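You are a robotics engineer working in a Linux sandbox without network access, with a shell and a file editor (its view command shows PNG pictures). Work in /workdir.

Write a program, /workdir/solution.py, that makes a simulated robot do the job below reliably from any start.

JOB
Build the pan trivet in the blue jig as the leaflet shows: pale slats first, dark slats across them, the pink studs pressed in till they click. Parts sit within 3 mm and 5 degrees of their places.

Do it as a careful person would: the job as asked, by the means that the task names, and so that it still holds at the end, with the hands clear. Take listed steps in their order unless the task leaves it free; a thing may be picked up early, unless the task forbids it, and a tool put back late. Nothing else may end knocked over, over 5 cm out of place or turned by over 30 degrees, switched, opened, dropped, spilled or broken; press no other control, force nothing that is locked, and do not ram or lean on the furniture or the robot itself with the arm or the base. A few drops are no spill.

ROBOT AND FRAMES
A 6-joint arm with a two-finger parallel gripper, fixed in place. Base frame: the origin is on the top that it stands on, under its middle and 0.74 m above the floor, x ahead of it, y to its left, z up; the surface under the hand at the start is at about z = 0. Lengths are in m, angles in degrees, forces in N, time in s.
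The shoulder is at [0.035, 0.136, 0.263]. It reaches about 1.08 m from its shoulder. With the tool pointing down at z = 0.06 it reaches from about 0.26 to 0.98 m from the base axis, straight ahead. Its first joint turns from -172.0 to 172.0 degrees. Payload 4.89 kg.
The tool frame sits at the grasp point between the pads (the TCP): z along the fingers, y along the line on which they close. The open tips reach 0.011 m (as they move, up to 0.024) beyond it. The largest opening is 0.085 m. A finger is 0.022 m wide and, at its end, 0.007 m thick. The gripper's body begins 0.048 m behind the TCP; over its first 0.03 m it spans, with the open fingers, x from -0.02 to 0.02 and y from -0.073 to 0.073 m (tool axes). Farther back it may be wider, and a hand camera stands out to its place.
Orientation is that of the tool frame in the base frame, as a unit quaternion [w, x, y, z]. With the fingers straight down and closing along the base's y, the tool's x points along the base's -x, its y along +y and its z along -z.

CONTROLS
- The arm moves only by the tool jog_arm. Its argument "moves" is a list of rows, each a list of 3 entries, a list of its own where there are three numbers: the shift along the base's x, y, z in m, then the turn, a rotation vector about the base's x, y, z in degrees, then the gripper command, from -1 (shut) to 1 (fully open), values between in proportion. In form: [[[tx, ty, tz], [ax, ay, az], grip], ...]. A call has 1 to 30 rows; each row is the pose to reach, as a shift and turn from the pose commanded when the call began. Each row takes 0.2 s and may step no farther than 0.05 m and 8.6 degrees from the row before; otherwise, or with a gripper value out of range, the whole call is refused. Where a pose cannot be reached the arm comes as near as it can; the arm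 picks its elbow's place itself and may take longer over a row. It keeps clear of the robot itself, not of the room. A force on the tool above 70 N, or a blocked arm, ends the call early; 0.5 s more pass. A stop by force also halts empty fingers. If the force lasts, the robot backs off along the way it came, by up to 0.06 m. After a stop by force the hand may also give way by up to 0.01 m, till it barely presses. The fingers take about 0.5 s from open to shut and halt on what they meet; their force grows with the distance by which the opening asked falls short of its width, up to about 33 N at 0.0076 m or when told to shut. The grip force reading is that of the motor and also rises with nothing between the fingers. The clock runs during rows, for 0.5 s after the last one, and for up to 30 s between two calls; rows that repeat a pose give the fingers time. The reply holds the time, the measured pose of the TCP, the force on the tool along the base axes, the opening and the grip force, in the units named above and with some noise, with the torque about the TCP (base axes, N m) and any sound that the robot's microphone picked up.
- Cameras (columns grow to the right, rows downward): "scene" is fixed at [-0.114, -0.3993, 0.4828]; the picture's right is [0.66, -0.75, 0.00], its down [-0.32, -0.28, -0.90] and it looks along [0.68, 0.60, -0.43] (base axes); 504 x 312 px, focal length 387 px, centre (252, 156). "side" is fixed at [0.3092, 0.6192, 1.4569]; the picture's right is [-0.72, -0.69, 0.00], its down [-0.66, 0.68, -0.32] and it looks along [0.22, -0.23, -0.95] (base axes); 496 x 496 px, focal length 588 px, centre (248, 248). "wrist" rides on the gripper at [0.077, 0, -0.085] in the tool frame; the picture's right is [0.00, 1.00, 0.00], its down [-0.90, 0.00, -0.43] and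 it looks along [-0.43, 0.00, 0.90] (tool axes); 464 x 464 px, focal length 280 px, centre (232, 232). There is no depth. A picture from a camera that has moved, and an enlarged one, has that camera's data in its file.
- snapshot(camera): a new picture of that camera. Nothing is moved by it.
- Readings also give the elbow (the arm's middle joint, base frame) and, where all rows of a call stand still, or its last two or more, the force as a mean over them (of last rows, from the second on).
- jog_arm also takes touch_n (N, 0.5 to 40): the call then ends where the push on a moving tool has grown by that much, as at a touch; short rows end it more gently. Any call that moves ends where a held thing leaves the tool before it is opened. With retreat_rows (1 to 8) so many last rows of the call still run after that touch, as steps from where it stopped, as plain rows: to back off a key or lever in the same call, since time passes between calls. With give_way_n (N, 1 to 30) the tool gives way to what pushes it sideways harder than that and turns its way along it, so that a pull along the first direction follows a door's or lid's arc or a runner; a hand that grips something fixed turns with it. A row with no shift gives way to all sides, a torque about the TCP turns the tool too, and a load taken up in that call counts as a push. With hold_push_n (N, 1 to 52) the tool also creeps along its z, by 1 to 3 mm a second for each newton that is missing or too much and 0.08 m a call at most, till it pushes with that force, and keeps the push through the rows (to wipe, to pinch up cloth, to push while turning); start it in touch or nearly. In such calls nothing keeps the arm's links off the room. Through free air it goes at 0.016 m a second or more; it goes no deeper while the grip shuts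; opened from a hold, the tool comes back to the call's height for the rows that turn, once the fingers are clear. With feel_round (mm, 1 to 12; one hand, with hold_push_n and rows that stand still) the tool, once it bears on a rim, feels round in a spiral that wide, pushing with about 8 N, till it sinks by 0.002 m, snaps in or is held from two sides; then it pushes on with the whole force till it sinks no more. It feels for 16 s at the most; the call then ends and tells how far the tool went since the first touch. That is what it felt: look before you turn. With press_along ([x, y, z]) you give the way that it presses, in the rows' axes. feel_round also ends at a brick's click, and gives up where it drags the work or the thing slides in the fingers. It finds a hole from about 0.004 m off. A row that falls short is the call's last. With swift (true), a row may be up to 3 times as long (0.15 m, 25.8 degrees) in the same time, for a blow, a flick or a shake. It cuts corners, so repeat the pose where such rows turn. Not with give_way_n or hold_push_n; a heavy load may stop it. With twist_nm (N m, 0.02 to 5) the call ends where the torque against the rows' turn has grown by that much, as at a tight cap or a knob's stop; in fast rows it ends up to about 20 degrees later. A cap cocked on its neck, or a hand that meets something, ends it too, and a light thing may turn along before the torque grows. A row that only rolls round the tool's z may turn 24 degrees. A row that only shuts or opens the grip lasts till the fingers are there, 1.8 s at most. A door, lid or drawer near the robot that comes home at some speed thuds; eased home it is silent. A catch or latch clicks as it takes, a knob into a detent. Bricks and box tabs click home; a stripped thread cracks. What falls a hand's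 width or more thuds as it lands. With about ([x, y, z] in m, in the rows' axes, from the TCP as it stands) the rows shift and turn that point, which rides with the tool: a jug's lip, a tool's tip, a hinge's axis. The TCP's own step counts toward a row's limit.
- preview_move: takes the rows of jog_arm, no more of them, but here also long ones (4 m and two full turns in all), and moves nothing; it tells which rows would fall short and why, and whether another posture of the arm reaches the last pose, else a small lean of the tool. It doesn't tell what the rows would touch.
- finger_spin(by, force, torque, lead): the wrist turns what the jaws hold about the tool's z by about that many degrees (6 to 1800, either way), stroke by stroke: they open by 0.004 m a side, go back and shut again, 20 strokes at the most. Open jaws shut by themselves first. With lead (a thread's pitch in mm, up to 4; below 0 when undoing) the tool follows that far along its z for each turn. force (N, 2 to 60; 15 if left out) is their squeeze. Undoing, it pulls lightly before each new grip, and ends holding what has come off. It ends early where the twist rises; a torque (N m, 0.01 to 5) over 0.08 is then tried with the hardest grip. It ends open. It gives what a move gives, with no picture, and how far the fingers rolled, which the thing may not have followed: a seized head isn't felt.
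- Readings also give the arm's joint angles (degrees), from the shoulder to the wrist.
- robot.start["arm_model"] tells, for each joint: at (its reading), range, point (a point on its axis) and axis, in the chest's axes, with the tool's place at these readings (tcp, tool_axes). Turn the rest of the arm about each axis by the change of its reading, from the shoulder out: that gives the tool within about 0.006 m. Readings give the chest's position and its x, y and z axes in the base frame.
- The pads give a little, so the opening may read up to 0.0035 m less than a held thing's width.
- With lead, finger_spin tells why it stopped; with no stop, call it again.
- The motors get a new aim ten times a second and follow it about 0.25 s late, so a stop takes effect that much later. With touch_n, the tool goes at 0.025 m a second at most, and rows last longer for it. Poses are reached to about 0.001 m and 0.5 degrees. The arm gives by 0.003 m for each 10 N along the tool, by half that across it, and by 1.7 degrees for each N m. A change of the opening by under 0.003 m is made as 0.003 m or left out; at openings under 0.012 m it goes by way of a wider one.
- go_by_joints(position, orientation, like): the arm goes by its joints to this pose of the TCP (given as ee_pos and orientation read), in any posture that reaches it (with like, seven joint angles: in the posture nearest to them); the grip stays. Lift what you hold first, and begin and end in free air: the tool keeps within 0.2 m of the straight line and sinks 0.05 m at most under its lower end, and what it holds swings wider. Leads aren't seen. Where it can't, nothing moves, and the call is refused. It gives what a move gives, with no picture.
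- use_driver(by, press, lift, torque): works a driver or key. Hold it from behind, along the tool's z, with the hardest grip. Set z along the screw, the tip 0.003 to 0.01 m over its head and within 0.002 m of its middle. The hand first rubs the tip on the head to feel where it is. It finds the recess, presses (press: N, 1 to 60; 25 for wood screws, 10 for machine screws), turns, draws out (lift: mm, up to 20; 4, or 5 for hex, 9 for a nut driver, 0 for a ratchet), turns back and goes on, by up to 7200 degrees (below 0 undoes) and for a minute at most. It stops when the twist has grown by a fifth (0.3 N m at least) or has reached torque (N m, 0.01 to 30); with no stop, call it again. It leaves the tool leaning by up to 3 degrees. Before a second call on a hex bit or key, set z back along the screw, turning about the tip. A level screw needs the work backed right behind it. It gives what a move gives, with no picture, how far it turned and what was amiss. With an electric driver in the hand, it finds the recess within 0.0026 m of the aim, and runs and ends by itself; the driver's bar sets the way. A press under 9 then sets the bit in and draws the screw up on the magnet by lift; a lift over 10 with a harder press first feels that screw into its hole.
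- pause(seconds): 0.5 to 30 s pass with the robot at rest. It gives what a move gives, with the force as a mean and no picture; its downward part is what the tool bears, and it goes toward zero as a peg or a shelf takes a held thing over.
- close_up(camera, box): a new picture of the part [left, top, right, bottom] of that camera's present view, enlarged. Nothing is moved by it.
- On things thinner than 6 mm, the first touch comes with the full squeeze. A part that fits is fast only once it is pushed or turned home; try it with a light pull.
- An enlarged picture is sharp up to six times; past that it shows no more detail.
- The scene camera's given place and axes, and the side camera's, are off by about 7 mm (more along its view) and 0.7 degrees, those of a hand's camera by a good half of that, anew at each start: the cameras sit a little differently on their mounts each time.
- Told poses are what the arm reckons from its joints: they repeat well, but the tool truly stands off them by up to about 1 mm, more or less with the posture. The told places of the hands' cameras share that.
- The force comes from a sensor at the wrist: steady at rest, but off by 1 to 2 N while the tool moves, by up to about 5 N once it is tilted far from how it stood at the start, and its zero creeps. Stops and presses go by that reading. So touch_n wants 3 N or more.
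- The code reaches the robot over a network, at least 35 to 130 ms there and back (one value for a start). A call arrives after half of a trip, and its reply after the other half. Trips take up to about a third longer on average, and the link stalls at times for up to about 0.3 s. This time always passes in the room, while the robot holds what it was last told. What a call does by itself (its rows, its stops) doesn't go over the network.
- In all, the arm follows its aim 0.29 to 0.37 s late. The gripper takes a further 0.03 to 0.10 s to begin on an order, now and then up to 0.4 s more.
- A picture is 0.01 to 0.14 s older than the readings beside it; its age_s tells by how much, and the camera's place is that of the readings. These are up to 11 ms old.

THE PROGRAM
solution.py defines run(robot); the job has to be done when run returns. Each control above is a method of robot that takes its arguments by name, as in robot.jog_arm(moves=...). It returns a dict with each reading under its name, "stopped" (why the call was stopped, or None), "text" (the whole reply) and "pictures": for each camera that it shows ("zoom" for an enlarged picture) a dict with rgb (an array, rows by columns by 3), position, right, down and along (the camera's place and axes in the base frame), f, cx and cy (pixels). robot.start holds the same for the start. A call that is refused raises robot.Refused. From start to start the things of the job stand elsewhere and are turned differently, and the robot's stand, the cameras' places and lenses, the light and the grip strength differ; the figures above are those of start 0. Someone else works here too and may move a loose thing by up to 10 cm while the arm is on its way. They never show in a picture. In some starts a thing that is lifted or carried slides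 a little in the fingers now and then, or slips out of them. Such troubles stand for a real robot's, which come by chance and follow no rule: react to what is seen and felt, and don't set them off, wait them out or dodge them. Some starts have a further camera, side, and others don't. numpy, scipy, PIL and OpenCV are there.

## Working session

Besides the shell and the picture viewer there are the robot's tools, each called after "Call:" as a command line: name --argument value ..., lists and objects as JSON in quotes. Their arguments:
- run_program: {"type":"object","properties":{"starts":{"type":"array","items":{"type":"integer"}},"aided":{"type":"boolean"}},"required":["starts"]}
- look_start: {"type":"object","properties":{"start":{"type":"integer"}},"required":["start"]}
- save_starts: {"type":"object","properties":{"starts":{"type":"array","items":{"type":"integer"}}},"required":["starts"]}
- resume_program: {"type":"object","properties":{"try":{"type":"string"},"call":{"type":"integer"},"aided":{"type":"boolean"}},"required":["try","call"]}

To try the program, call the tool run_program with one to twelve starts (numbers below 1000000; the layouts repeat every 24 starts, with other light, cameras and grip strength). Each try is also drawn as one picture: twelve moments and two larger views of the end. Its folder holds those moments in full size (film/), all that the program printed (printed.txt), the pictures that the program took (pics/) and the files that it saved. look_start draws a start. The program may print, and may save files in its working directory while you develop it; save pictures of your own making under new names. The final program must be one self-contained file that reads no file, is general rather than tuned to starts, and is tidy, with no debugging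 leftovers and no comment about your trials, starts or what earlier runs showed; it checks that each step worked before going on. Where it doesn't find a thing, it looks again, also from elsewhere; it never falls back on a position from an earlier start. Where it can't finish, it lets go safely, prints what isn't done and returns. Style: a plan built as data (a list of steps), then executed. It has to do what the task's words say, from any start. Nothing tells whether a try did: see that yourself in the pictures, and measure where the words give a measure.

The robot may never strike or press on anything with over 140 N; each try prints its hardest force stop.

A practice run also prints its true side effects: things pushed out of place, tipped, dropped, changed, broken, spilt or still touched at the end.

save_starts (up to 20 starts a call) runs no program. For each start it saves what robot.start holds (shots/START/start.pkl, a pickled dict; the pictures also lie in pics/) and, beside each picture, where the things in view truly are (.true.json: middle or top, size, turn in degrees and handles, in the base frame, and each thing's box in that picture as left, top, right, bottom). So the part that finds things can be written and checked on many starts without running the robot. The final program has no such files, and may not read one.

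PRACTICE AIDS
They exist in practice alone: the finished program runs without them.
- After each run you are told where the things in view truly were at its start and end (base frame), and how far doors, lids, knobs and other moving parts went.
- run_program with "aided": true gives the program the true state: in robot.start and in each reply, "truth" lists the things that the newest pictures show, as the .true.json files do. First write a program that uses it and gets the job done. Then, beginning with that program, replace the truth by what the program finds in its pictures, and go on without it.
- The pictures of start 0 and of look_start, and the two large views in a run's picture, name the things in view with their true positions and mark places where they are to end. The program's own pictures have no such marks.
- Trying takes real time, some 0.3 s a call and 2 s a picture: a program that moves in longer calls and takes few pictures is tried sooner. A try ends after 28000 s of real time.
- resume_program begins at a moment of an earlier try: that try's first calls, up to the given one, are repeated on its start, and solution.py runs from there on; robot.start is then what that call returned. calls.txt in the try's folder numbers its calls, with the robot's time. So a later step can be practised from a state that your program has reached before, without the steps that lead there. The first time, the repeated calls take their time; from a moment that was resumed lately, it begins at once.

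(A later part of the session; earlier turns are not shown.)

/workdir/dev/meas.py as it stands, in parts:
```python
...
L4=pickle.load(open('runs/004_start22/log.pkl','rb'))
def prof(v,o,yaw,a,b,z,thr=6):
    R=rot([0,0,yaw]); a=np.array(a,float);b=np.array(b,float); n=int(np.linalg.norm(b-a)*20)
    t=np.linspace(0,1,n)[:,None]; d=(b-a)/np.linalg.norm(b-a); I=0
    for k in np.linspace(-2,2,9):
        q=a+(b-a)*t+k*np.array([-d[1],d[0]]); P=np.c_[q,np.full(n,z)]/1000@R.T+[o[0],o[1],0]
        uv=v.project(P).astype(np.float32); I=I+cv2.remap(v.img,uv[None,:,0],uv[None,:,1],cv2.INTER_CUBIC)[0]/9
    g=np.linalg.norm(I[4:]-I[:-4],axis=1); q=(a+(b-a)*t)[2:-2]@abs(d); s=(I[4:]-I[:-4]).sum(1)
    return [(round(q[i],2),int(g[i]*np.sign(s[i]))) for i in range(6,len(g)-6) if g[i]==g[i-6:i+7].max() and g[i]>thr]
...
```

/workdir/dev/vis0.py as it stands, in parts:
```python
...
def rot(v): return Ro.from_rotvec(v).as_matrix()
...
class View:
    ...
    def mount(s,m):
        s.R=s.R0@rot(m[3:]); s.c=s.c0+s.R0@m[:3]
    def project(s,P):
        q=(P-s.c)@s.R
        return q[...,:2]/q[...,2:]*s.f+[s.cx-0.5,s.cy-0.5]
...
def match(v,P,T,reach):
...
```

Call:
run_program --starts '[22]'

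```text
start 22: the program ran to its end; ended at 71 s after 63 calls; force stops 0; side effects: none; picture: runs/009_start22/film.png
truly, at the start (base frame, m): long pale slat middle [0.538, -0.003, 0.011], turned 41.0 degrees; short pale slat middle [0.439, -0.041, 0.011], turned 45.0 degrees; long pale slat middle [0.447, 0.06, 0.011], turned 43.0 degrees; long pale slat middle [0.395, 0.073, 0.011], turned 46.0 degrees; short pale slat middle [0.374, 0.17, 0.011], turned -130.0 degrees; short dark slat middle [0.702, -0.302, 0.011], turned 36.0 degrees; long dark slat middle [0.782, -0.315, 0.011], turned 47.0 degrees; long dark slat middle [0.832, -0.336, 0.011], turned 38.0 degrees; short dark slat middle [0.827, -0.41, 0.011], turned 45.0 degrees; long dark slat middle [0.917, -0.378, 0.011], turned 43.0 degrees; silicone stud middle [0.164, 0.099, 0.008], turned 91.0 degrees; silicone stud middle [0.505, 0.035, 0.008], turned 15.0 degrees; silicone stud middle [0.53, -0.349, 0.008], turned 177.0 degrees; silicone stud middle [0.637, -0.024, 0.008], turned 174.0 degrees; silicone stud middle [0.704, -0.442, 0.013], turned -45.0 degrees; silicone stud middle [0.92, -0.457, 0.008], turned -40.0 degrees
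truly, at the end (base frame, m): long pale slat middle [0.538, -0.003, 0.011], turned 41.0 degrees; short pale slat middle [0.439, -0.041, 0.011], turned 45.0 degrees; long pale slat middle [0.447, 0.06, 0.011], turned 43.0 degrees; long pale slat middle [0.395, 0.073, 0.011], turned 46.0 degrees; short pale slat middle [0.374, 0.17, 0.011], turned -130.0 degrees; short dark slat middle [0.702, -0.302, 0.011], turned 36.0 degrees; long dark slat middle [0.782, -0.315, 0.011], turned 47.0 degrees; long dark slat middle [0.832, -0.336, 0.011], turned 38.0 degrees; short dark slat middle [0.827, -0.41, 0.011], turned 45.0 degrees; long dark slat middle [0.917, -0.378, 0.011], turned 43.0 degrees; silicone stud middle [0.164, 0.099, 0.008], turned 91.0 degrees; silicone stud middle [0.505, 0.035, 0.008], turned 15.0 degrees; silicone stud middle [0.53, -0.349, 0.008], turned 177.0 degrees; silicone stud middle [0.637, -0.024, 0.008], turned 174.0 degrees; silicone stud middle [0.704, -0.442, 0.013], turned -45.0 degrees; silicone stud middle [0.92, -0.457, 0.008], turned -40.0 degrees
 0.04 -0.11  0.03]
 pause [-0.1 -0.3 -0.4] [ 0.04 -0.11  0.03]
 pause [-0.1 -0.3 -0.4] [ 0.04 -0.11  0.03]
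 corr [-0.1 -0.4  0.6] [ 0.04 -0.11  0.03]
 corr [-0.1  0.6 -0.4] [ 0.04 -0.11  0.03]
 corr [-0.2 -0.3 -0.5] [0.19 0.45 0.03]
 corr [0.  0.4 0.7] [-0.36 -0.03  0.13]
 pause [0.  0.2 0.6] [-0.36 -0.03  0.13]
 step [0.9 0.3 0.7] [-0.36 -0.03  0.13]
 step [0.9 0.3 0.7] [-0.36 -0.03  0.13]
 step [0.9 0.3 0.7] [-0.36 -0.03  0.13]
 step [0.9 0.3 0.7] [-0.36 -0.03  0.13]
 step [0.9 0.3 0.7] [-0.36 -0.03  0.13]
 step [0.1 0.2 0.7] [-0.36 -0.03  0.13]
 zero [0.3 0.2 0.6] [-0.36 -0.03  0.13]
 zero [0.3 0.2 0.7] [-0.36 -0.03  0.13]
 z [ 0.3  0.4 -4.5] [-0.36 -0.03  0.13]
 z [ 0.5  0.2 -9.5] [-0.36 -0.03  0.13]
 z [ 0.3  0.4 -4.4] [-0.36 -0.03  0.13]
 z [0.5 0.2 0.8] [-0.36 -0.03  0.13]
go [-0.4  0.4 -0.2] [ 0.04  0.11 -0.18]
 pause [-0.4  0.3 -0.2] [ 0.04  0.11 -0.03]
 pause [-0.4  0.3 -0.2] [ 0.04  0.11 -0.03]
 pause [-0.4  0.3 -0.2] [ 0.04  0.11 -0.03]
 corr [ 0.4  0.1 -0.2] [ 0.04  0.11 -0.03]
 corr [-0.3 -0.8  0.6] [ 0.04  0.11 -0.03]
 corr [ 0.1  0.4 -0.6] [-0.07 -0.47 -0.03]
 corr [-0.2  0.6  0. ] [ 0.04  0.11 -0.18]
 pause [0.  0.5 0. ] [ 0.04  0.11 -0.18]
 step [0.  0.5 0. ] [ 0.04  0.11 -0.18]
 step [0.  0.5 0. ] [ 0.04  0.11 -0.18]
 step [0.9 0.5 0.2] [ 0.04  0.11 -0.18]
 step [0.9 0.4 0.2] [ 0.04  0.11 -0.18]
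 step [0.  0.6 0.2] [ 0.04  0.11 -0.18]
 step [0.  0.7 0.2] [ 0.04  0.11 -0.18]
 zero [0.  0.7 0.2] [ 0.04  0.11 -0.18]
 zero [0.  0.7 0.2] [ 0.04  0.11 -0.18]
 z [ 0.2  0.5 -4.9] [ 0.04  0.11 -0.18]
 z [ 0.   0.1 -9.7] [ 0.04  0.11 -0.18]
 z [ 0.2 -0.1 -4.6] [ 0.    0.   -0.18]
 z [0.1 0.2 0.3] [ 0.04  0.11 -0.18]
go [0.3 0.3 0.2] [-0.28  0.03  0.15]
 pause [ 0.1  0.2 -0.1] [-0.23  0.13  0.14]
 pause [ 0.2  0.2 -0.1] [-0.23  0.13  0.14]
 pause [ 0.2  0.2 -0.1] [-0.23  0.13  0.14]
 corr [ 0.1  0.2 -0.1] [ 0.14  0.06 -0.37]
 corr [ 0.  -0.8 -0.4] [-0.31 -0.35  0.17]
 corr [-0.3  0.5  0.6] [0.25 0.05 0.13]
 corr [-0.1  0.2 -0.2] [0.25 0.05 0.13]
 pause [-0.2  0.2 -0.3] [0.25 0.05 0.13]
 step [-0.2  0.2 -0.2] [0.25 0.05 0.13]
 step [ 0.9  0.1 -0.3] [0.25 0.05 0.13]
 step [ 0.9  0.1 -0.3] [0.25 0.05 0.13]
 step [ 0.9  0.1 -0.3] [0.25 0.05 0.13]
 step [ 0.4  0.2 -0.3] [0.25 0.05 0.13]
 step [ 0.1  0.  -0.4] [0.25 0.05 0.13]
 zero [ 0.1  0.  -0.4] [0.25 0.05 0.13]
 zero [ 0.2  0.  -0.4] [0.25 0.05 0.13]
 z [-0.2  0.1 -5.5] [0.25 0.05 0.13]
 z [ -0.1   0.  -10.1] [0.25 0.05 0.13]
 z [-0.2  0.3 -5.3] [0.25 0.05 0.13]
 z [-0.1  0.1 -0.3] [0.25 0.05 0.13]
```

```bash
cd /workdir; cat runs/009_start22/printed.txt
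```

```text
go [-0.2 -0.4 -0.4] [-0.11 -0.04  0.03]
 pause [-0.1 -0.3 -0.4] [ 0.04 -0.11  0.03]
 pause [-0.1 -0.3 -0.4] [ 0.04 -0.11  0.03]
 pause [-0.1 -0.3 -0.4] [ 0.04 -0.11  0.03]
 corr [-0.1 -0.4  0.6] [ 0.04 -0.11  0.03]
 corr [-0.1  0.6 -0.4] [ 0.04 -0.11  0.03]
 corr [-0.2 -0.3 -0.5] [0.19 0.45 0.03]
 corr [0.  0.4 0.7] [-0.36 -0.03  0.13]
 pause [0.  0.2 0.6] [-0.36 -0.03  0.13]
 step [0.9 0.3 0.7] [-0.36 -0.03  0.13]
 step [0.9 0.3 0.7] [-0.36 -0.03  0.13]
 step [0.9 0.3 0.7] [-0.36 -0.03  0.13]
 step [0.9 0.3 0.7] [-0.36 -0.03  0.13]
 step [0.9 0.3 0.7] [-0.36 -0.03  0.13]
 step [0.1 0.2 0.7] [-0.36 -0.03  0.13]
 zero [0.3 0.2 0.6] [-0.36 -0.03  0.13]
 zero [0.3 0.2 0.7] [-0.36 -0.03  0.13]
 z [ 0.3  0.4 -4.5] [-0.36 -0.03  0.13]
 z [ 0.5  0.2 -9.5] [-0.36 -0.03  0.13]
 z [ 0.3  0.4 -4.4] [-0.36 -0.03  0.13]
 z [0.5 0.2 0.8] [-0.36 -0.03  0.13]
go [-0.4  0.4 -0.2] [ 0.04  0.11 -0.18]
 pause [-0.4  0.3 -0.2] [ 0.04  0.11 -0.03]
 pause [-0.4  0.3 -0.2] [ 0.04  0.11 -0.03]
 pause [-0.4  0.3 -0.2] [ 0.04  0.11 -0.03]
 corr [ 0.4  0.1 -0.2] [ 0.04  0.11 -0.03]
 corr [-0.3 -0.8  0.6] [ 0.04  0.11 -0.03]
 corr [ 0.1  0.4 -0.6] [-0.07 -0.47 -0.03]
 corr [-0.2  0.6  0. ] [ 0.04  0.11 -0.18]
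 pause [0.  0.5 0. ] [ 0.04  0.11 -0.18]
 step [0.  0.5 0. ] [ 0.04  0.11 -0.18]
 step [0.  0.5 0. ] [ 0.04  0.11 -0.18]
 step [0.9 0.5 0.2] [ 0.04  0.11 -0.18]
 step [0.9 0.4 0.2] [ 0.04  0.11 -0.18]
 step [0.  0.6 0.2] [ 0.04  0.11 -0.18]
 step [0.  0.7 0.2] [ 0.04  0.11 -0.18]
 zero [0.  0.7 0.2] [ 0.04  0.11 -0.18]
 zero [0.  0.7 0.2] [ 0.04  0.11 -0.18]
 z [ 0.2  0.5 -4.9] [ 0.04  0.11 -0.18]
 z [ 0.   0.1 -9.7] [ 0.04  0.11 -0.18]
 z [ 0.2 -0.1 -4.6] [ 0.    0.   -0.18]
 z [0.1 0.2 0.3] [ 0.04  0.11 -0.18]
go [0.3 0.3 0.2] [-0.28  0.03  0.15]
 pause [ 0.1  0.2 -0.1] [-0.23  0.13  0.14]
 pause [ 0.2  0.2 -0.1] [-0.23  0.13  0.14]
 pause [ 0.2  0.2 -0.1] [-0.23  0.13  0.14]
 corr [ 0.1  0.2 -0.1] [ 0.14  0.06 -0.37]
 corr [ 0.  -0.8 -0.4] [-0.31 -0.35  0.17]
 corr [-0.3  0.5  0.6] [0.25 0.05 0.13]
 corr [-0.1  0.2 -0.2] [0.25 0.05 0.13]
 pause [-0.2  0.2 -0.3] [0.25 0.05 0.13]
 step [-0.2  0.2 -0.2] [0.25 0.05 0.13]
 step [ 0.9  0.1 -0.3] [0.25 0.05 0.13]
 step [ 0.9  0.1 -0.3] [0.25 0.05 0.13]
 step [ 0.9  0.1 -0.3] [0.25 0.05 0.13]
 step [ 0.4  0.2 -0.3] [0.25 0.05 0.13]
 step [ 0.1  0.  -0.4] [0.25 0.05 0.13]
 zero [ 0.1  0.  -0.4] [0.25 0.05 0.13]
 zero [ 0.2  0.  -0.4] [0.25 0.05 0.13]
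 z [-0.2  0.1 -5.5] [0.25 0.05 0.13]
 z [ -0.1   0.  -10.1] [0.25 0.05 0.13]
 z [-0.2  0.3 -5.3] [0.25 0.05 0.13]
 z [-0.1  0.1 -0.3] [0.25 0.05 0.13]
```

```bash
cd /workdir
cat > dev/fitjig2.py <<'E'
import sys; sys.path.insert(0,'dev')
from vis0 import *
from scipy.optimize import least_squares
np.set_printoptions(precision=2,suppress=True,linewidth=150)
L=pickle.load(open('runs/004_start22/log.pkl','rb'))
L5=pickle.load(open('runs/005_start22/log.pkl','rb'))
L8=pickle.load(open('runs/008_start22/log.pkl','rb'))
A=[L8[i] for i in (0,1,2,3,4,5,6,7,8,11,13,14)]
for name,LL,free in (('all',A+[L5[i] for i in (0,1,2,3,4,6,7)]+L[:6],1),('8',A,1),('8',A[:7],0),('8',A[3:10],0),('5',[L5[i] for i in (0,1,2,3,4,6,7)],0),('4',[L[i] for i in (0,1,2,3,4,5,6,8)],0)):
 for usep in (0,1):
  V=[View(l['pic'],l['p'] if usep else None) for l in LL]
  x=np.r_[0.5915,-0.1875,np.radians(-45.),0.2412,0.2112,0.012,0.0,0.002,0.0012,-0.002,-0.005,0.005,0.0,0.002]
  x0=x.copy()
  def pts(x,U,v):
    R=rot([0,0,x[2]]); r=x[13]
    P=np.stack([U[:,0]*(x[3]/2-r),U[:,1]*(x[4]/2-r),U[:,0]*0+x[5]-r],1)
    cl=(v.c-[x[0],x[1],0])@R; out=np.c_[np.trunc(U[:,:2]),0*U[:,0]]; T=np.cross(out,[0,0,1])
    n=np.cross(P-cl,T); n/=np.linalg.norm(n,axis=1,keepdims=True); n*=np.sign((n*out).sum(1))[:,None]
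    return (P+r*n)@R.T+[x[0],x[1],0]
  for reach in (10,10,6,3,2,2):
    M=[]
    for v in V:
        v.mount(x[7:13]); U=[];T=[]; R=rot([0,0,x[2]]); cl=(v.c-[x[0],x[1],0])@R
        for ax in(0,1):
            for sg in(-1,1):
                if sg*cl[ax]>x[3+ax]/2: continue
                for t in np.linspace(-.95,.95,60):
                    u=[0,0,1]; u[ax]=sg; u[1-ax]=t; U.append(u); T.append(R[:,1-ax])
        U=np.array(U,float); uv,n,w=match(v,pts(x,U,v),np.array(T),reach*(2 if v.f>300 else 1))
        ok=(w>12)&((uv[:,1]<265)|((abs(uv[:,0]-226)<90)&(uv[:,1]<410))|(v.f>300))
        M.append((v,U[ok],uv[ok],n[ok]))
    def res(x):
        o=[]
        for v,U,uv,n in M:
            v.mount(x[7:13]); o.append(((v.project(pts(x,U,v))-uv)*n).sum(1)*280/v.f)
        return o
    x=least_squares(lambda x:np.concatenate(res(x)+[(x-x0)[[6]]*1e3,(x-x0)[[3,4,13]]*(1 if free else 1e4)]),x,loss='cauchy',f_scale=0.3,x_scale=0.001).x
  print(name,usep,x[:2]*1000,np.degrees(x[2]).round(2),x[3:6]*1000,x[7:10]*1000,np.degrees(x[10:13]),round(x[13]*1000,2))
  print('    ',np.array([np.median(abs(r)) for r in res(x)]))
E
python3 dev/fitjig2.py
```

```text
all 0 [ 591.72 -187.55] -44.97 [240.72 210.51  11.37] [ 3.58  2.1  -2.52] [-0.4   0.    0.03] 2.65
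     [0.09 0.12 0.13 0.14 0.31 0.13 0.23 0.11 0.21 0.14 0.29 0.09 0.12 0.11 0.1  0.13 0.22 1.04 1.13 0.1  0.16 0.11 0.17 0.13 0.12]
all 1 [ 591.08 -186.95] -44.97 [240.43 210.29  12.13] [ 3.58  2.07 -1.71] [-0.4   0.01  0.03] 3.04
     [0.15 0.15 0.22 0.08 0.16 0.19 0.1  0.11 0.09 0.36 0.04 0.09 0.09 0.12 0.12 0.13 0.19 1.16 1.22 0.07 0.18 0.07 0.18 0.17 0.08]
8 0 [ 591.7  -187.54] -44.97 [240.53 210.29  10.32] [ 3.56  1.99 -2.56] [-0.42  0.01  0.03] 1.02
     [0.09 0.16 0.14 0.11 0.25 0.14 0.22 0.14 0.12 0.11 0.29 0.17]
8 1 [ 591.02 -187.03] -44.92 [240.52 210.35  12.21] [ 3.76  2.09 -1.67] [-0.4   0.   -0.04] 3.39
     [0.18 0.15 0.31 0.07 0.14 0.13 0.13 0.12 0.09 0.2  0.09 0.15]
8 0 [ 591.86 -187.43] -44.97 [240.48 210.49   9.49] [ 3.29  2.09 -2.03] [-0.39  0.06  0.06] 0.58
     [0.08 0.1  0.15 0.1  0.18 0.12 0.25]
8 1 [ 590.99 -186.94] -44.91 [240.52 210.4   10.85] [ 3.35  2.53 -1.22] [-0.29  0.07 -0.  ] 2.0
     [0.09 0.12 0.16 0.1  0.14 0.09 0.14]
8 0 [ 591.61 -187.49] -44.87 [240.64 210.34  10.46] [ 3.44  1.44 -2.07] [-0.48  0.02 -0.06] 1.99
     [0.15 0.31 0.11 0.18 0.07 0.09 0.07]
8 1 [ 591.05 -187.16] -44.8 [240.06 209.82  11.79] [ 3.86  1.85 -1.81] [-0.46  0.01 -0.14] 2.0
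     [0.12 0.11 0.09 0.12 0.07 0.1  0.1 ]
5 0 [ 591.86 -187.51] -44.91 [239.53 209.56  12.74] [ 2.98  0.4  -0.16] [-0.68  0.12  0.  ] 5.84
     [0.13 0.09 0.09 0.1  0.14 1.11 0.06]
5 1 [ 591.17 -186.88] -44.82 [241.2  211.01  13.03] [ 1.98  0.51 -1.92] [-0.65  0.31 -0.04] 5.25
     [0.1  0.11 0.1  0.12 0.12 0.91 0.17]
4 0 [ 591.48 -187.53] -45.85 [243.62 213.2   13.67] [ 4.75  1.39 -5.68] [-0.59 -0.26  0.89] 5.66
     [0.07 0.15 0.08 0.08 0.15 0.1  0.34 0.13]
4 1 [ 590.88 -186.77] -46.0 [241.3  211.21  11.66] [ 4.64  2.09 -2.94] [-0.44 -0.24  1.05] 2.01
     [0.08 0.14 0.13 0.08 0.16 0.32 0.36 0.19]
```

```bash
cd /workdir
cat > dev/meas2.py <<'E'
import sys; sys.path.insert(0,'dev')
from vis0 import *
src=open('dev/meas.py').read().split("def V(l)")[0]; exec(src)
m=np.r_[0.0036,0.0021,-0.0017,np.radians([-.4,0,.03])]
def V(l): v=View(l['pic'],l['p']); v.mount(m); v.img=v.rgb.astype(np.float32); return v
pr=lambda *a: print([(float(p),q) for p,q in prof(*a)])
L8=pickle.load(open('runs/008_start22/log.pkl','rb')); J=(0.591,-0.187); y=np.radians(-45)
v=V(L8[12]); pr(v,J,y,(20,-38),(20,38),17);  pr(v,J,y,(-35,20),(35,20),17)
v=V(L8[13]); pr(v,J,y,(55,80),(128,80),17); pr(v,J,y,(90,40),(128,40),17)
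print('pale'); v=V(L4[9]); pr(v,(0.538,-0.003),np.radians(41),(-35,0),(35,0),22); 
v=V(L4[7]); pr(v,(0.538,-0.003),np.radians(41),(-35,0),(35,0),22); pr(v,(0.538,-0.003),np.radians(41),(-35,0),(35,0),11)
print('rack'); v=V(L4[12]); pr(v,(0.704,-0.442),np.radians(-45),(-60,0),(60,0),12); pr(v,(0.704,-0.442),np.radians(-45),(25,-25),(25,25),12)
print('stud'); v=V(L4[10]); pr(v,(0.637,-0.024),np.radians(174),(-15,0),(15,0),7.5);pr(v,(0.637,-0.024),np.radians(174),(-4,-12),(-4,12),7.5);pr(v,(0.637,-0.024),np.radians(174),(5,-12),(5,12),7.5)
ims=[]
for s in (0,1,2,5,8,9,10,11,13,15,17,19):
    im=pickle.load(open(f'shots/{s}/start.pkl','rb'))['pictures']['wrist']['rgb']; f=cv2.GaussianBlur(im.astype(np.float32),(0,0),.7)+3
    px=f[:280].reshape(-1,3); c=px[(px[:,0]>px[:,2]*1.1)&(px[:,0]<px[:,1]*1.15)&(px[:,1]>100)]; t=np.median(c,0); print(s,t.round(),np.log(t[:2]/t[1:]))
    l=np.log(f/t); a=l[...,0]-l[...,1]; b=l[...,1]-l[...,2]; H=np.full((300,300,3),255,np.uint8); k=f.max(2)>45
    H[np.clip(200-b[k]*200,0,299).astype(int),np.clip(110+a[k]*200,0,299).astype(int)]=im[k]
    cv2.line(H,(110,0),(110,300),(0,200,0)); cv2.line(H,(0,200),(300,200),(0,200,0)); cv2.line(H,(130,0),(130,300),(0,0,200)); cv2.line(H,(0,160),(300,160),(0,0,200)); ims.append(H)
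cv2.imwrite('dev/a.png',np.vstack([np.hstack(ims[:6]),np.hstack(ims[6:])])[:,:,::-1])
E
python3 dev/meas2.py
```

```text
[(-31.35, 22), (-9.48, -22), (-8.98, -28), (-8.23, -39), (-7.03, 21), (8.28, 36), (9.58, -10), (30.65, -15), (31.4, -35), (32.4, 12)]
[(-27.59, 21), (-12.48, -25), (-11.28, 6), (-10.73, 9), (12.28, 18), (27.59, -10)]
[(56.4, 186), (66.06, 16), (75.61, -38), (76.46, 10), (77.47, 7), (78.02, 6), (119.39, 78), (120.29, 9), (121.5, 6)]
[(105.57, 20), (106.22, 11), (115.63, -27), (117.59, 6), (119.34, 52), (120.29, 6)]
pale
[(-31.9, 138), (-30.7, 87), (-9.13, -50), (-7.88, -28), (-7.13, -51), (-5.43, 6), (-4.98, 7), (8.98, 63), (9.73, 6), (10.18, -8), (30.85, -38), (31.8, -32)]
[(-30.95, -79), (-30.05, 26), (-9.43, -72), (-7.68, 89), (8.38, -74), (9.88, 16), (30.55, -60), (31.45, 116)]
[(-33.3, -34), (-10.33, -36), (-8.98, -20), (-8.18, -64), (-5.63, 11), (-4.33, 12), (8.98, 6), (9.83, -6), (10.33, -6), (32.7, -18), (33.75, -38)]
rack
[(-54.3, -55), (-50.25, 12), (-45.64, 29), (-8.03, 36), (-6.43, 29), (5.93, -15), (7.63, -37), (45.09, -32), (50.6, -33), (53.75, 67)]
[(-12.99, -42), (12.94, -72), (15.39, 51), (16.74, 7)]
stud
[(-10.34, -14), (-8.89, -49), (-7.44, 41), (1.43, -76), (2.53, 6), (8.29, -24), (9.44, 117)]
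[(-11.15, -18), (-10.7, -25), (-7.99, 53), (-6.94, 6), (-5.94, 6), (-5.14, 6), (5.59, -6), (7.04, 100)]
[(-6.59, -20), (-3.93, -38), (-2.78, 9), (-2.03, 7), (-1.23, 7), (-0.78, 7), (2.03, -6), (3.13, 110)]
0 [222. 204. 168.] [0.08 0.2 ]
1 [233. 218. 188.] [0.06 0.15]
2 [241. 238. 206.] [0.01 0.14]
5 [233. 219. 183.] [0.06 0.18]
8 [206. 195. 164.] [0.05 0.17]
9 [190. 173. 146.] [0.09 0.17]
10 [234. 225. 192.] [0.04 0.16]
11 [163. 156. 123.] [0.04 0.24]
13 [173. 160. 133.] [0.08 0.18]
15 [183. 174. 144.] [0.06 0.19]
17 [226. 221. 188.] [0.02 0.16]
19 [249. 226. 181.] [0.1  0.22]
```

View /workdir/dev/a.png

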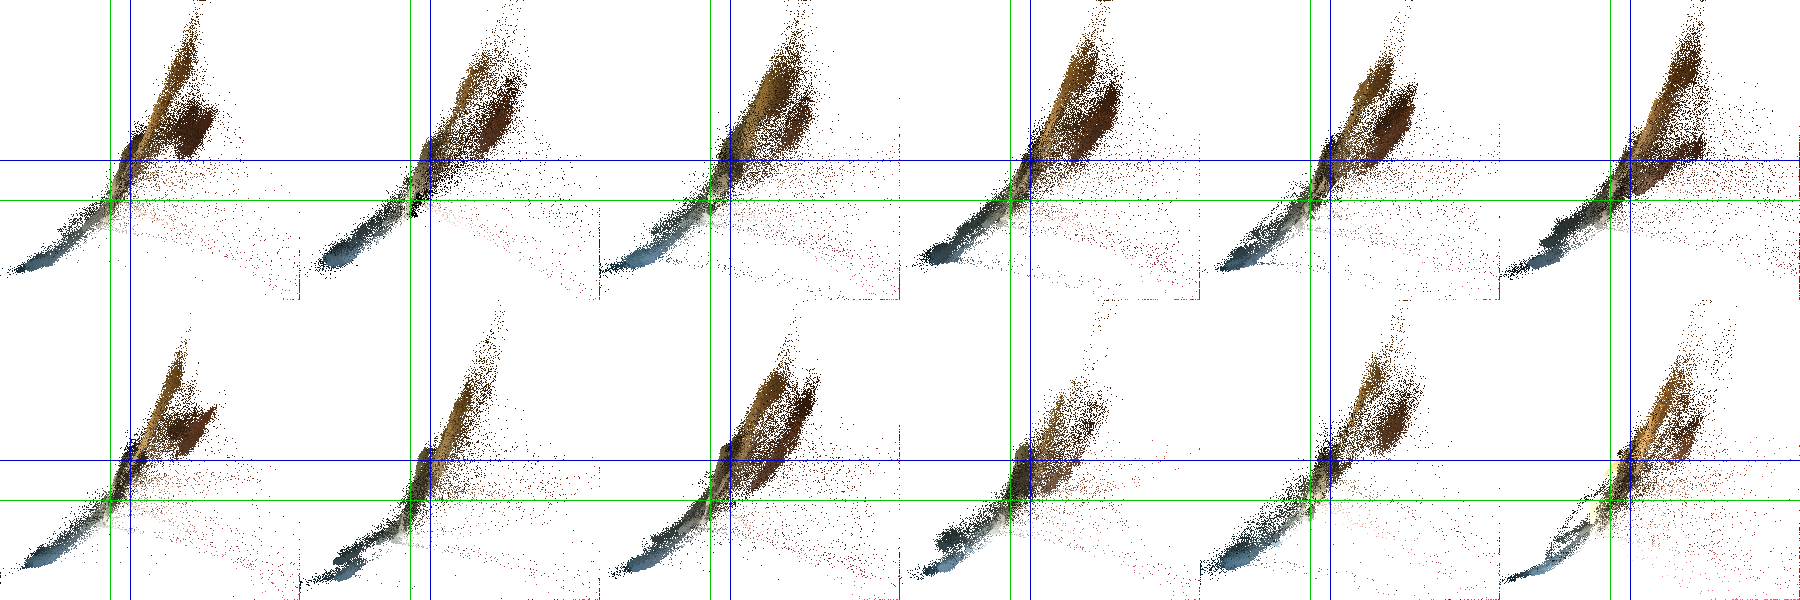

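```bash
cd /workdir; ls; ls dev runs
```

```text
dev
pics
runs
shots
solution.py
start0
dev:
__pycache__
a.png
b.png
fitjig0.py
fitjig1.py
fitjig2.py
gaps.py
kin0.py
lib0.py
m_scene0.png
m_scene1.png
m_side0.png
m_side1.png
m_wrist0.png
m_wrist1.png
maps.py
meas.py
meas2.py
mont.py
prevan.py
sheet.py
tr.py
vis0.py
x22.pkl

runs:
003_start22
004_start22
005_start22
006_start14
006_start4
007_start4
008_start22
009_start22
```

```bash
cd /workdir; cat dev/lib0.py dev/vis0.py dev/kin0.py dev/gaps.py dev/sheet.py
```

```text
import numpy as np, pickle, math
from scipy.spatial.transform import Rotation as Ro
def Rq(q): return Ro.from_quat([q[1],q[2],q[3],q[0]]).as_matrix()
def Rz(d): return Ro.from_euler('z',d,degrees=True).as_matrix()
def Ry(d): return Ro.from_euler('y',d,degrees=True).as_matrix()
def Rx(d): return Ro.from_euler('x',d,degrees=True).as_matrix()
R0=np.diag([-1.,1,-1])
def down(yaw,tilt=0): return Rz(yaw)@Ry(tilt)@R0
class Arm:
    def __init__(s,robot):
        s.r=robot; s.last=robot.start; s.g=1.0; s.log=[]
    @property
    def p(s): return np.array(s.last['ee_pos'])
    @property
    def R(s): return Rq(s.last['orientation'])
    def go(s,p=None,R=None,g=None,step=0.04,astep=7,hold=1,**kw):
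        if g is not None: s.g=g
        d=np.zeros(3) if p is None else np.array(p)-s.p
        w=np.zeros(3) if R is None else Ro.from_matrix(R@s.R.T).as_rotvec(degrees=True)
        n=max(1,math.ceil(np.linalg.norm(d)/step),math.ceil(np.linalg.norm(w)/astep))
        k=math.ceil(n/28); n=math.ceil(n/k)
        for j in range(k):
            rows=[[list(d/k*(i+1)/n),list(w/k*(i+1)/n),s.g] for i in range(n)]
            if j==k-1: rows+=[rows[-1]]*hold
            s.last=s.r.jog_arm(moves=rows,**kw)
            if s.last['stopped']: print('stopped',s.last['stopped']); break
        return s.last
    def snap(s,tag='',box=None,cam='wrist'):
        r=s.r.snapshot(camera=cam) if box is None else s.r.close_up(camera=cam,box=box)
        pic=r['pictures'][cam if box is None else 'zoom']
        s.log.append(dict(tag=tag,pic=pic,p=s.p,R=s.R,last={k:v for k,v in s.last.items() if k not in('pictures',)},keys=list(r)))
        return pic
    def save(s): pickle.dump(s.log,open('log.pkl','wb'))
def cam_pose(target,dist,yaw,tilt):
    R=down(yaw,tilt); al=R@np.array([-0.432,0,0.9018])
    c=np.array(target)-al*dist
    return c-R@np.array([0.077,0,-0.085]),R
import numpy as np, cv2, pickle
from scipy.spatial.transform import Rotation as Ro
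def rot(v): return Ro.from_rotvec(v).as_matrix()
CAM_P=np.array([0.077,0,-0.085])
_a=np.radians(25.5)
CAM_R=np.array([[0,1,0],[-np.cos(_a),0,-np.sin(_a)],[-np.sin(_a),0,np.cos(_a)]]).T
class View:
    def __init__(s,pic,p=None):
        s.rgb=pic['rgb']; s.f,s.cx,s.cy=pic['f'],pic['cx'],pic['cy']
        u,_,vt=np.linalg.svd(np.array([pic['right'],pic['down'],pic['along']]).T); s.R0=u@vt
        s.c0=np.array(pic['position'])
        if p is not None: s.c0=p+s.R0@CAM_R.T@CAM_P
        s.img=cv2.GaussianBlur(s.rgb.astype(np.float32),(0,0),0.6)
        s.mount(np.zeros(6))
    def mount(s,m):
        s.R=s.R0@rot(m[3:]); s.c=s.c0+s.R0@m[:3]
    def project(s,P):
        q=(P-s.c)@s.R
        return q[...,:2]/q[...,2:]*s.f+[s.cx-0.5,s.cy-0.5]
    def plane(s,uv,z):
        uv=np.array(uv,float); d=np.concatenate([(uv-[s.cx-0.5,s.cy-0.5])/s.f,np.ones(uv.shape[:-1]+(1,))],-1)@s.R.T
        return s.c+d*((z-s.c[2])/d[...,2:])
def match(v,P,T,reach):
    uv=v.project(P); t=v.project(P+T*1e-3)-uv; t/=np.linalg.norm(t,axis=1,keepdims=True)+1e-9
    n=np.stack([-t[:,1],t[:,0]],1)
    s=np.arange(-reach-1,reach+1.01,0.5)
    prof=0
    for k in(-1,0,1):
        g=(uv[:,None]+n[:,None]*s[None,:,None]+k*t[:,None]).astype(np.float32)
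        prof=prof+cv2.remap(v.img,g[...,0],g[...,1],cv2.INTER_CUBIC)/3
    G=np.linalg.norm(prof[:,2:]-prof[:,:-2],axis=2); s=s[1:-1]
    i=np.argmax(G[:,1:-1],1)+1; r=np.arange(len(i))
    a,b,c=G[r,i-1],G[r,i],G[r,i+1]
    off=s[i]+0.5*0.5*(a-c)/np.minimum(a-2*b+c,-1e-6)
    ok=(b>=a)&(b>=c)&(uv.min(1)>reach)&(uv.max(1)<463-reach)
    return uv+n*off[:,None],n,b*ok
import numpy as np
Z=np.array([0,0,1.])
def ik(p,R):
    zt=R[:,2]; W=p-0.2421*zt-[0.06,0,0.263]; r=np.hypot(W[0],W[1])
    if r<0.14: return None
    q1=np.arctan2(W[1],W[0])-np.arcsin(0.134/r)
    u=np.array([np.cos(q1),np.sin(q1),0]); n=np.array([-u[1],u[0],0])
    q6=np.arccos(zt@n); m=(zt-np.cos(q6)*n)/np.sin(q6); w=np.cross(m,n)
    V=W-0.1*w; a,b=V@u,V[2]; c=(a*a+b*b-.425**2-.392**2)/(2*.425*.392)
    if abs(c)>1: return None
    q4=np.arccos(c); q2=np.arctan2(a,b)-np.arctan2(.392*np.sin(q4),.425+.392*c)
    q5=q2+q4+np.pi/2-np.arctan2(w@u,w[2]); 
    q7=np.arctan2(-R[:,0]@np.cross(zt,w),-R[:,0]@w)
    S=np.array([0.06,0,0.263])
    return np.degrees([q1,q2,0,q4,q5,q6,q7]),dict(elbow=S+.425*(np.sin(q2)*u+np.cos(q2)*Z),w1=S+a*u+b*Z,wc=S+W,n=n,u=u)
import json,numpy as np
def things(s):
    T={}
    for cam in ('side','scene','wrist'):
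        for t in json.load(open(f'/workdir/shots/{s}/pics/000_{cam}.true.json'))['things']: T[(t['name'],tuple(t['centre']))]=t
    return list(T.values())
if __name__=='__main__':
  for s in range(24):
    S=[t for t in things(s) if 'slat' in t['name']]; o=[]
    for a in S:
        ya=np.radians(a['yaw']); e=np.array([np.cos(ya),np.sin(ya)]); g=[]
        for sx in (-.06,-.02,.02,.06):
            P=np.array(a['centre'][:2])+np.linspace(sx-.011,sx+.011,5)[:,None]*e; m=1
            for b in S:
                if b is a: continue
                yb=np.radians(b['yaw']); q=(P-b['centre'][:2])@np.array([[np.cos(yb),-np.sin(yb)],[np.sin(yb),np.cos(yb)]])
                m=min(m,np.linalg.norm(np.maximum(abs(q)-[b['size'][0]/2,.008],0),axis=1).min()-.008)
            g.append(int(m*1000))
        if max(g[1:3])<22: o.append((a['name'][0]+a['name'].split()[1][0],g))
    print(s,o, 'rmax %.3f'%max(np.hypot(t['centre'][0]-.06,t['centre'][1]) for t in S),'rmin %.3f'%min(np.hypot(t['centre'][0]-.06,t['centre'][1]) for t in S))
import sys,pickle,cv2,numpy as np
run=sys.argv[1]; idx=[int(i) for i in sys.argv[2].split(',')]; cols=int(sys.argv[3]); sc=float(sys.argv[4]) if len(sys.argv)>4 else 1
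L=pickle.load(open(f'runs/{run}/log.pkl','rb'))
ims=[]
for i in idx:
    im=cv2.resize(L[i]['pic']['rgb'],(int(464*sc),int(464*sc)),interpolation=cv2.INTER_CUBIC); cv2.putText(im,f"{i} {L[i]['tag']}",(5,20),0,0.6,(255,0,0),2); ims.append(im)
while len(ims)%cols: ims.append(ims[0]*0)
cv2.imwrite('dev/a.png',np.vstack([np.hstack(ims[i:i+cols]) for i in range(0,len(ims),cols)])[:,:,::-1])
```

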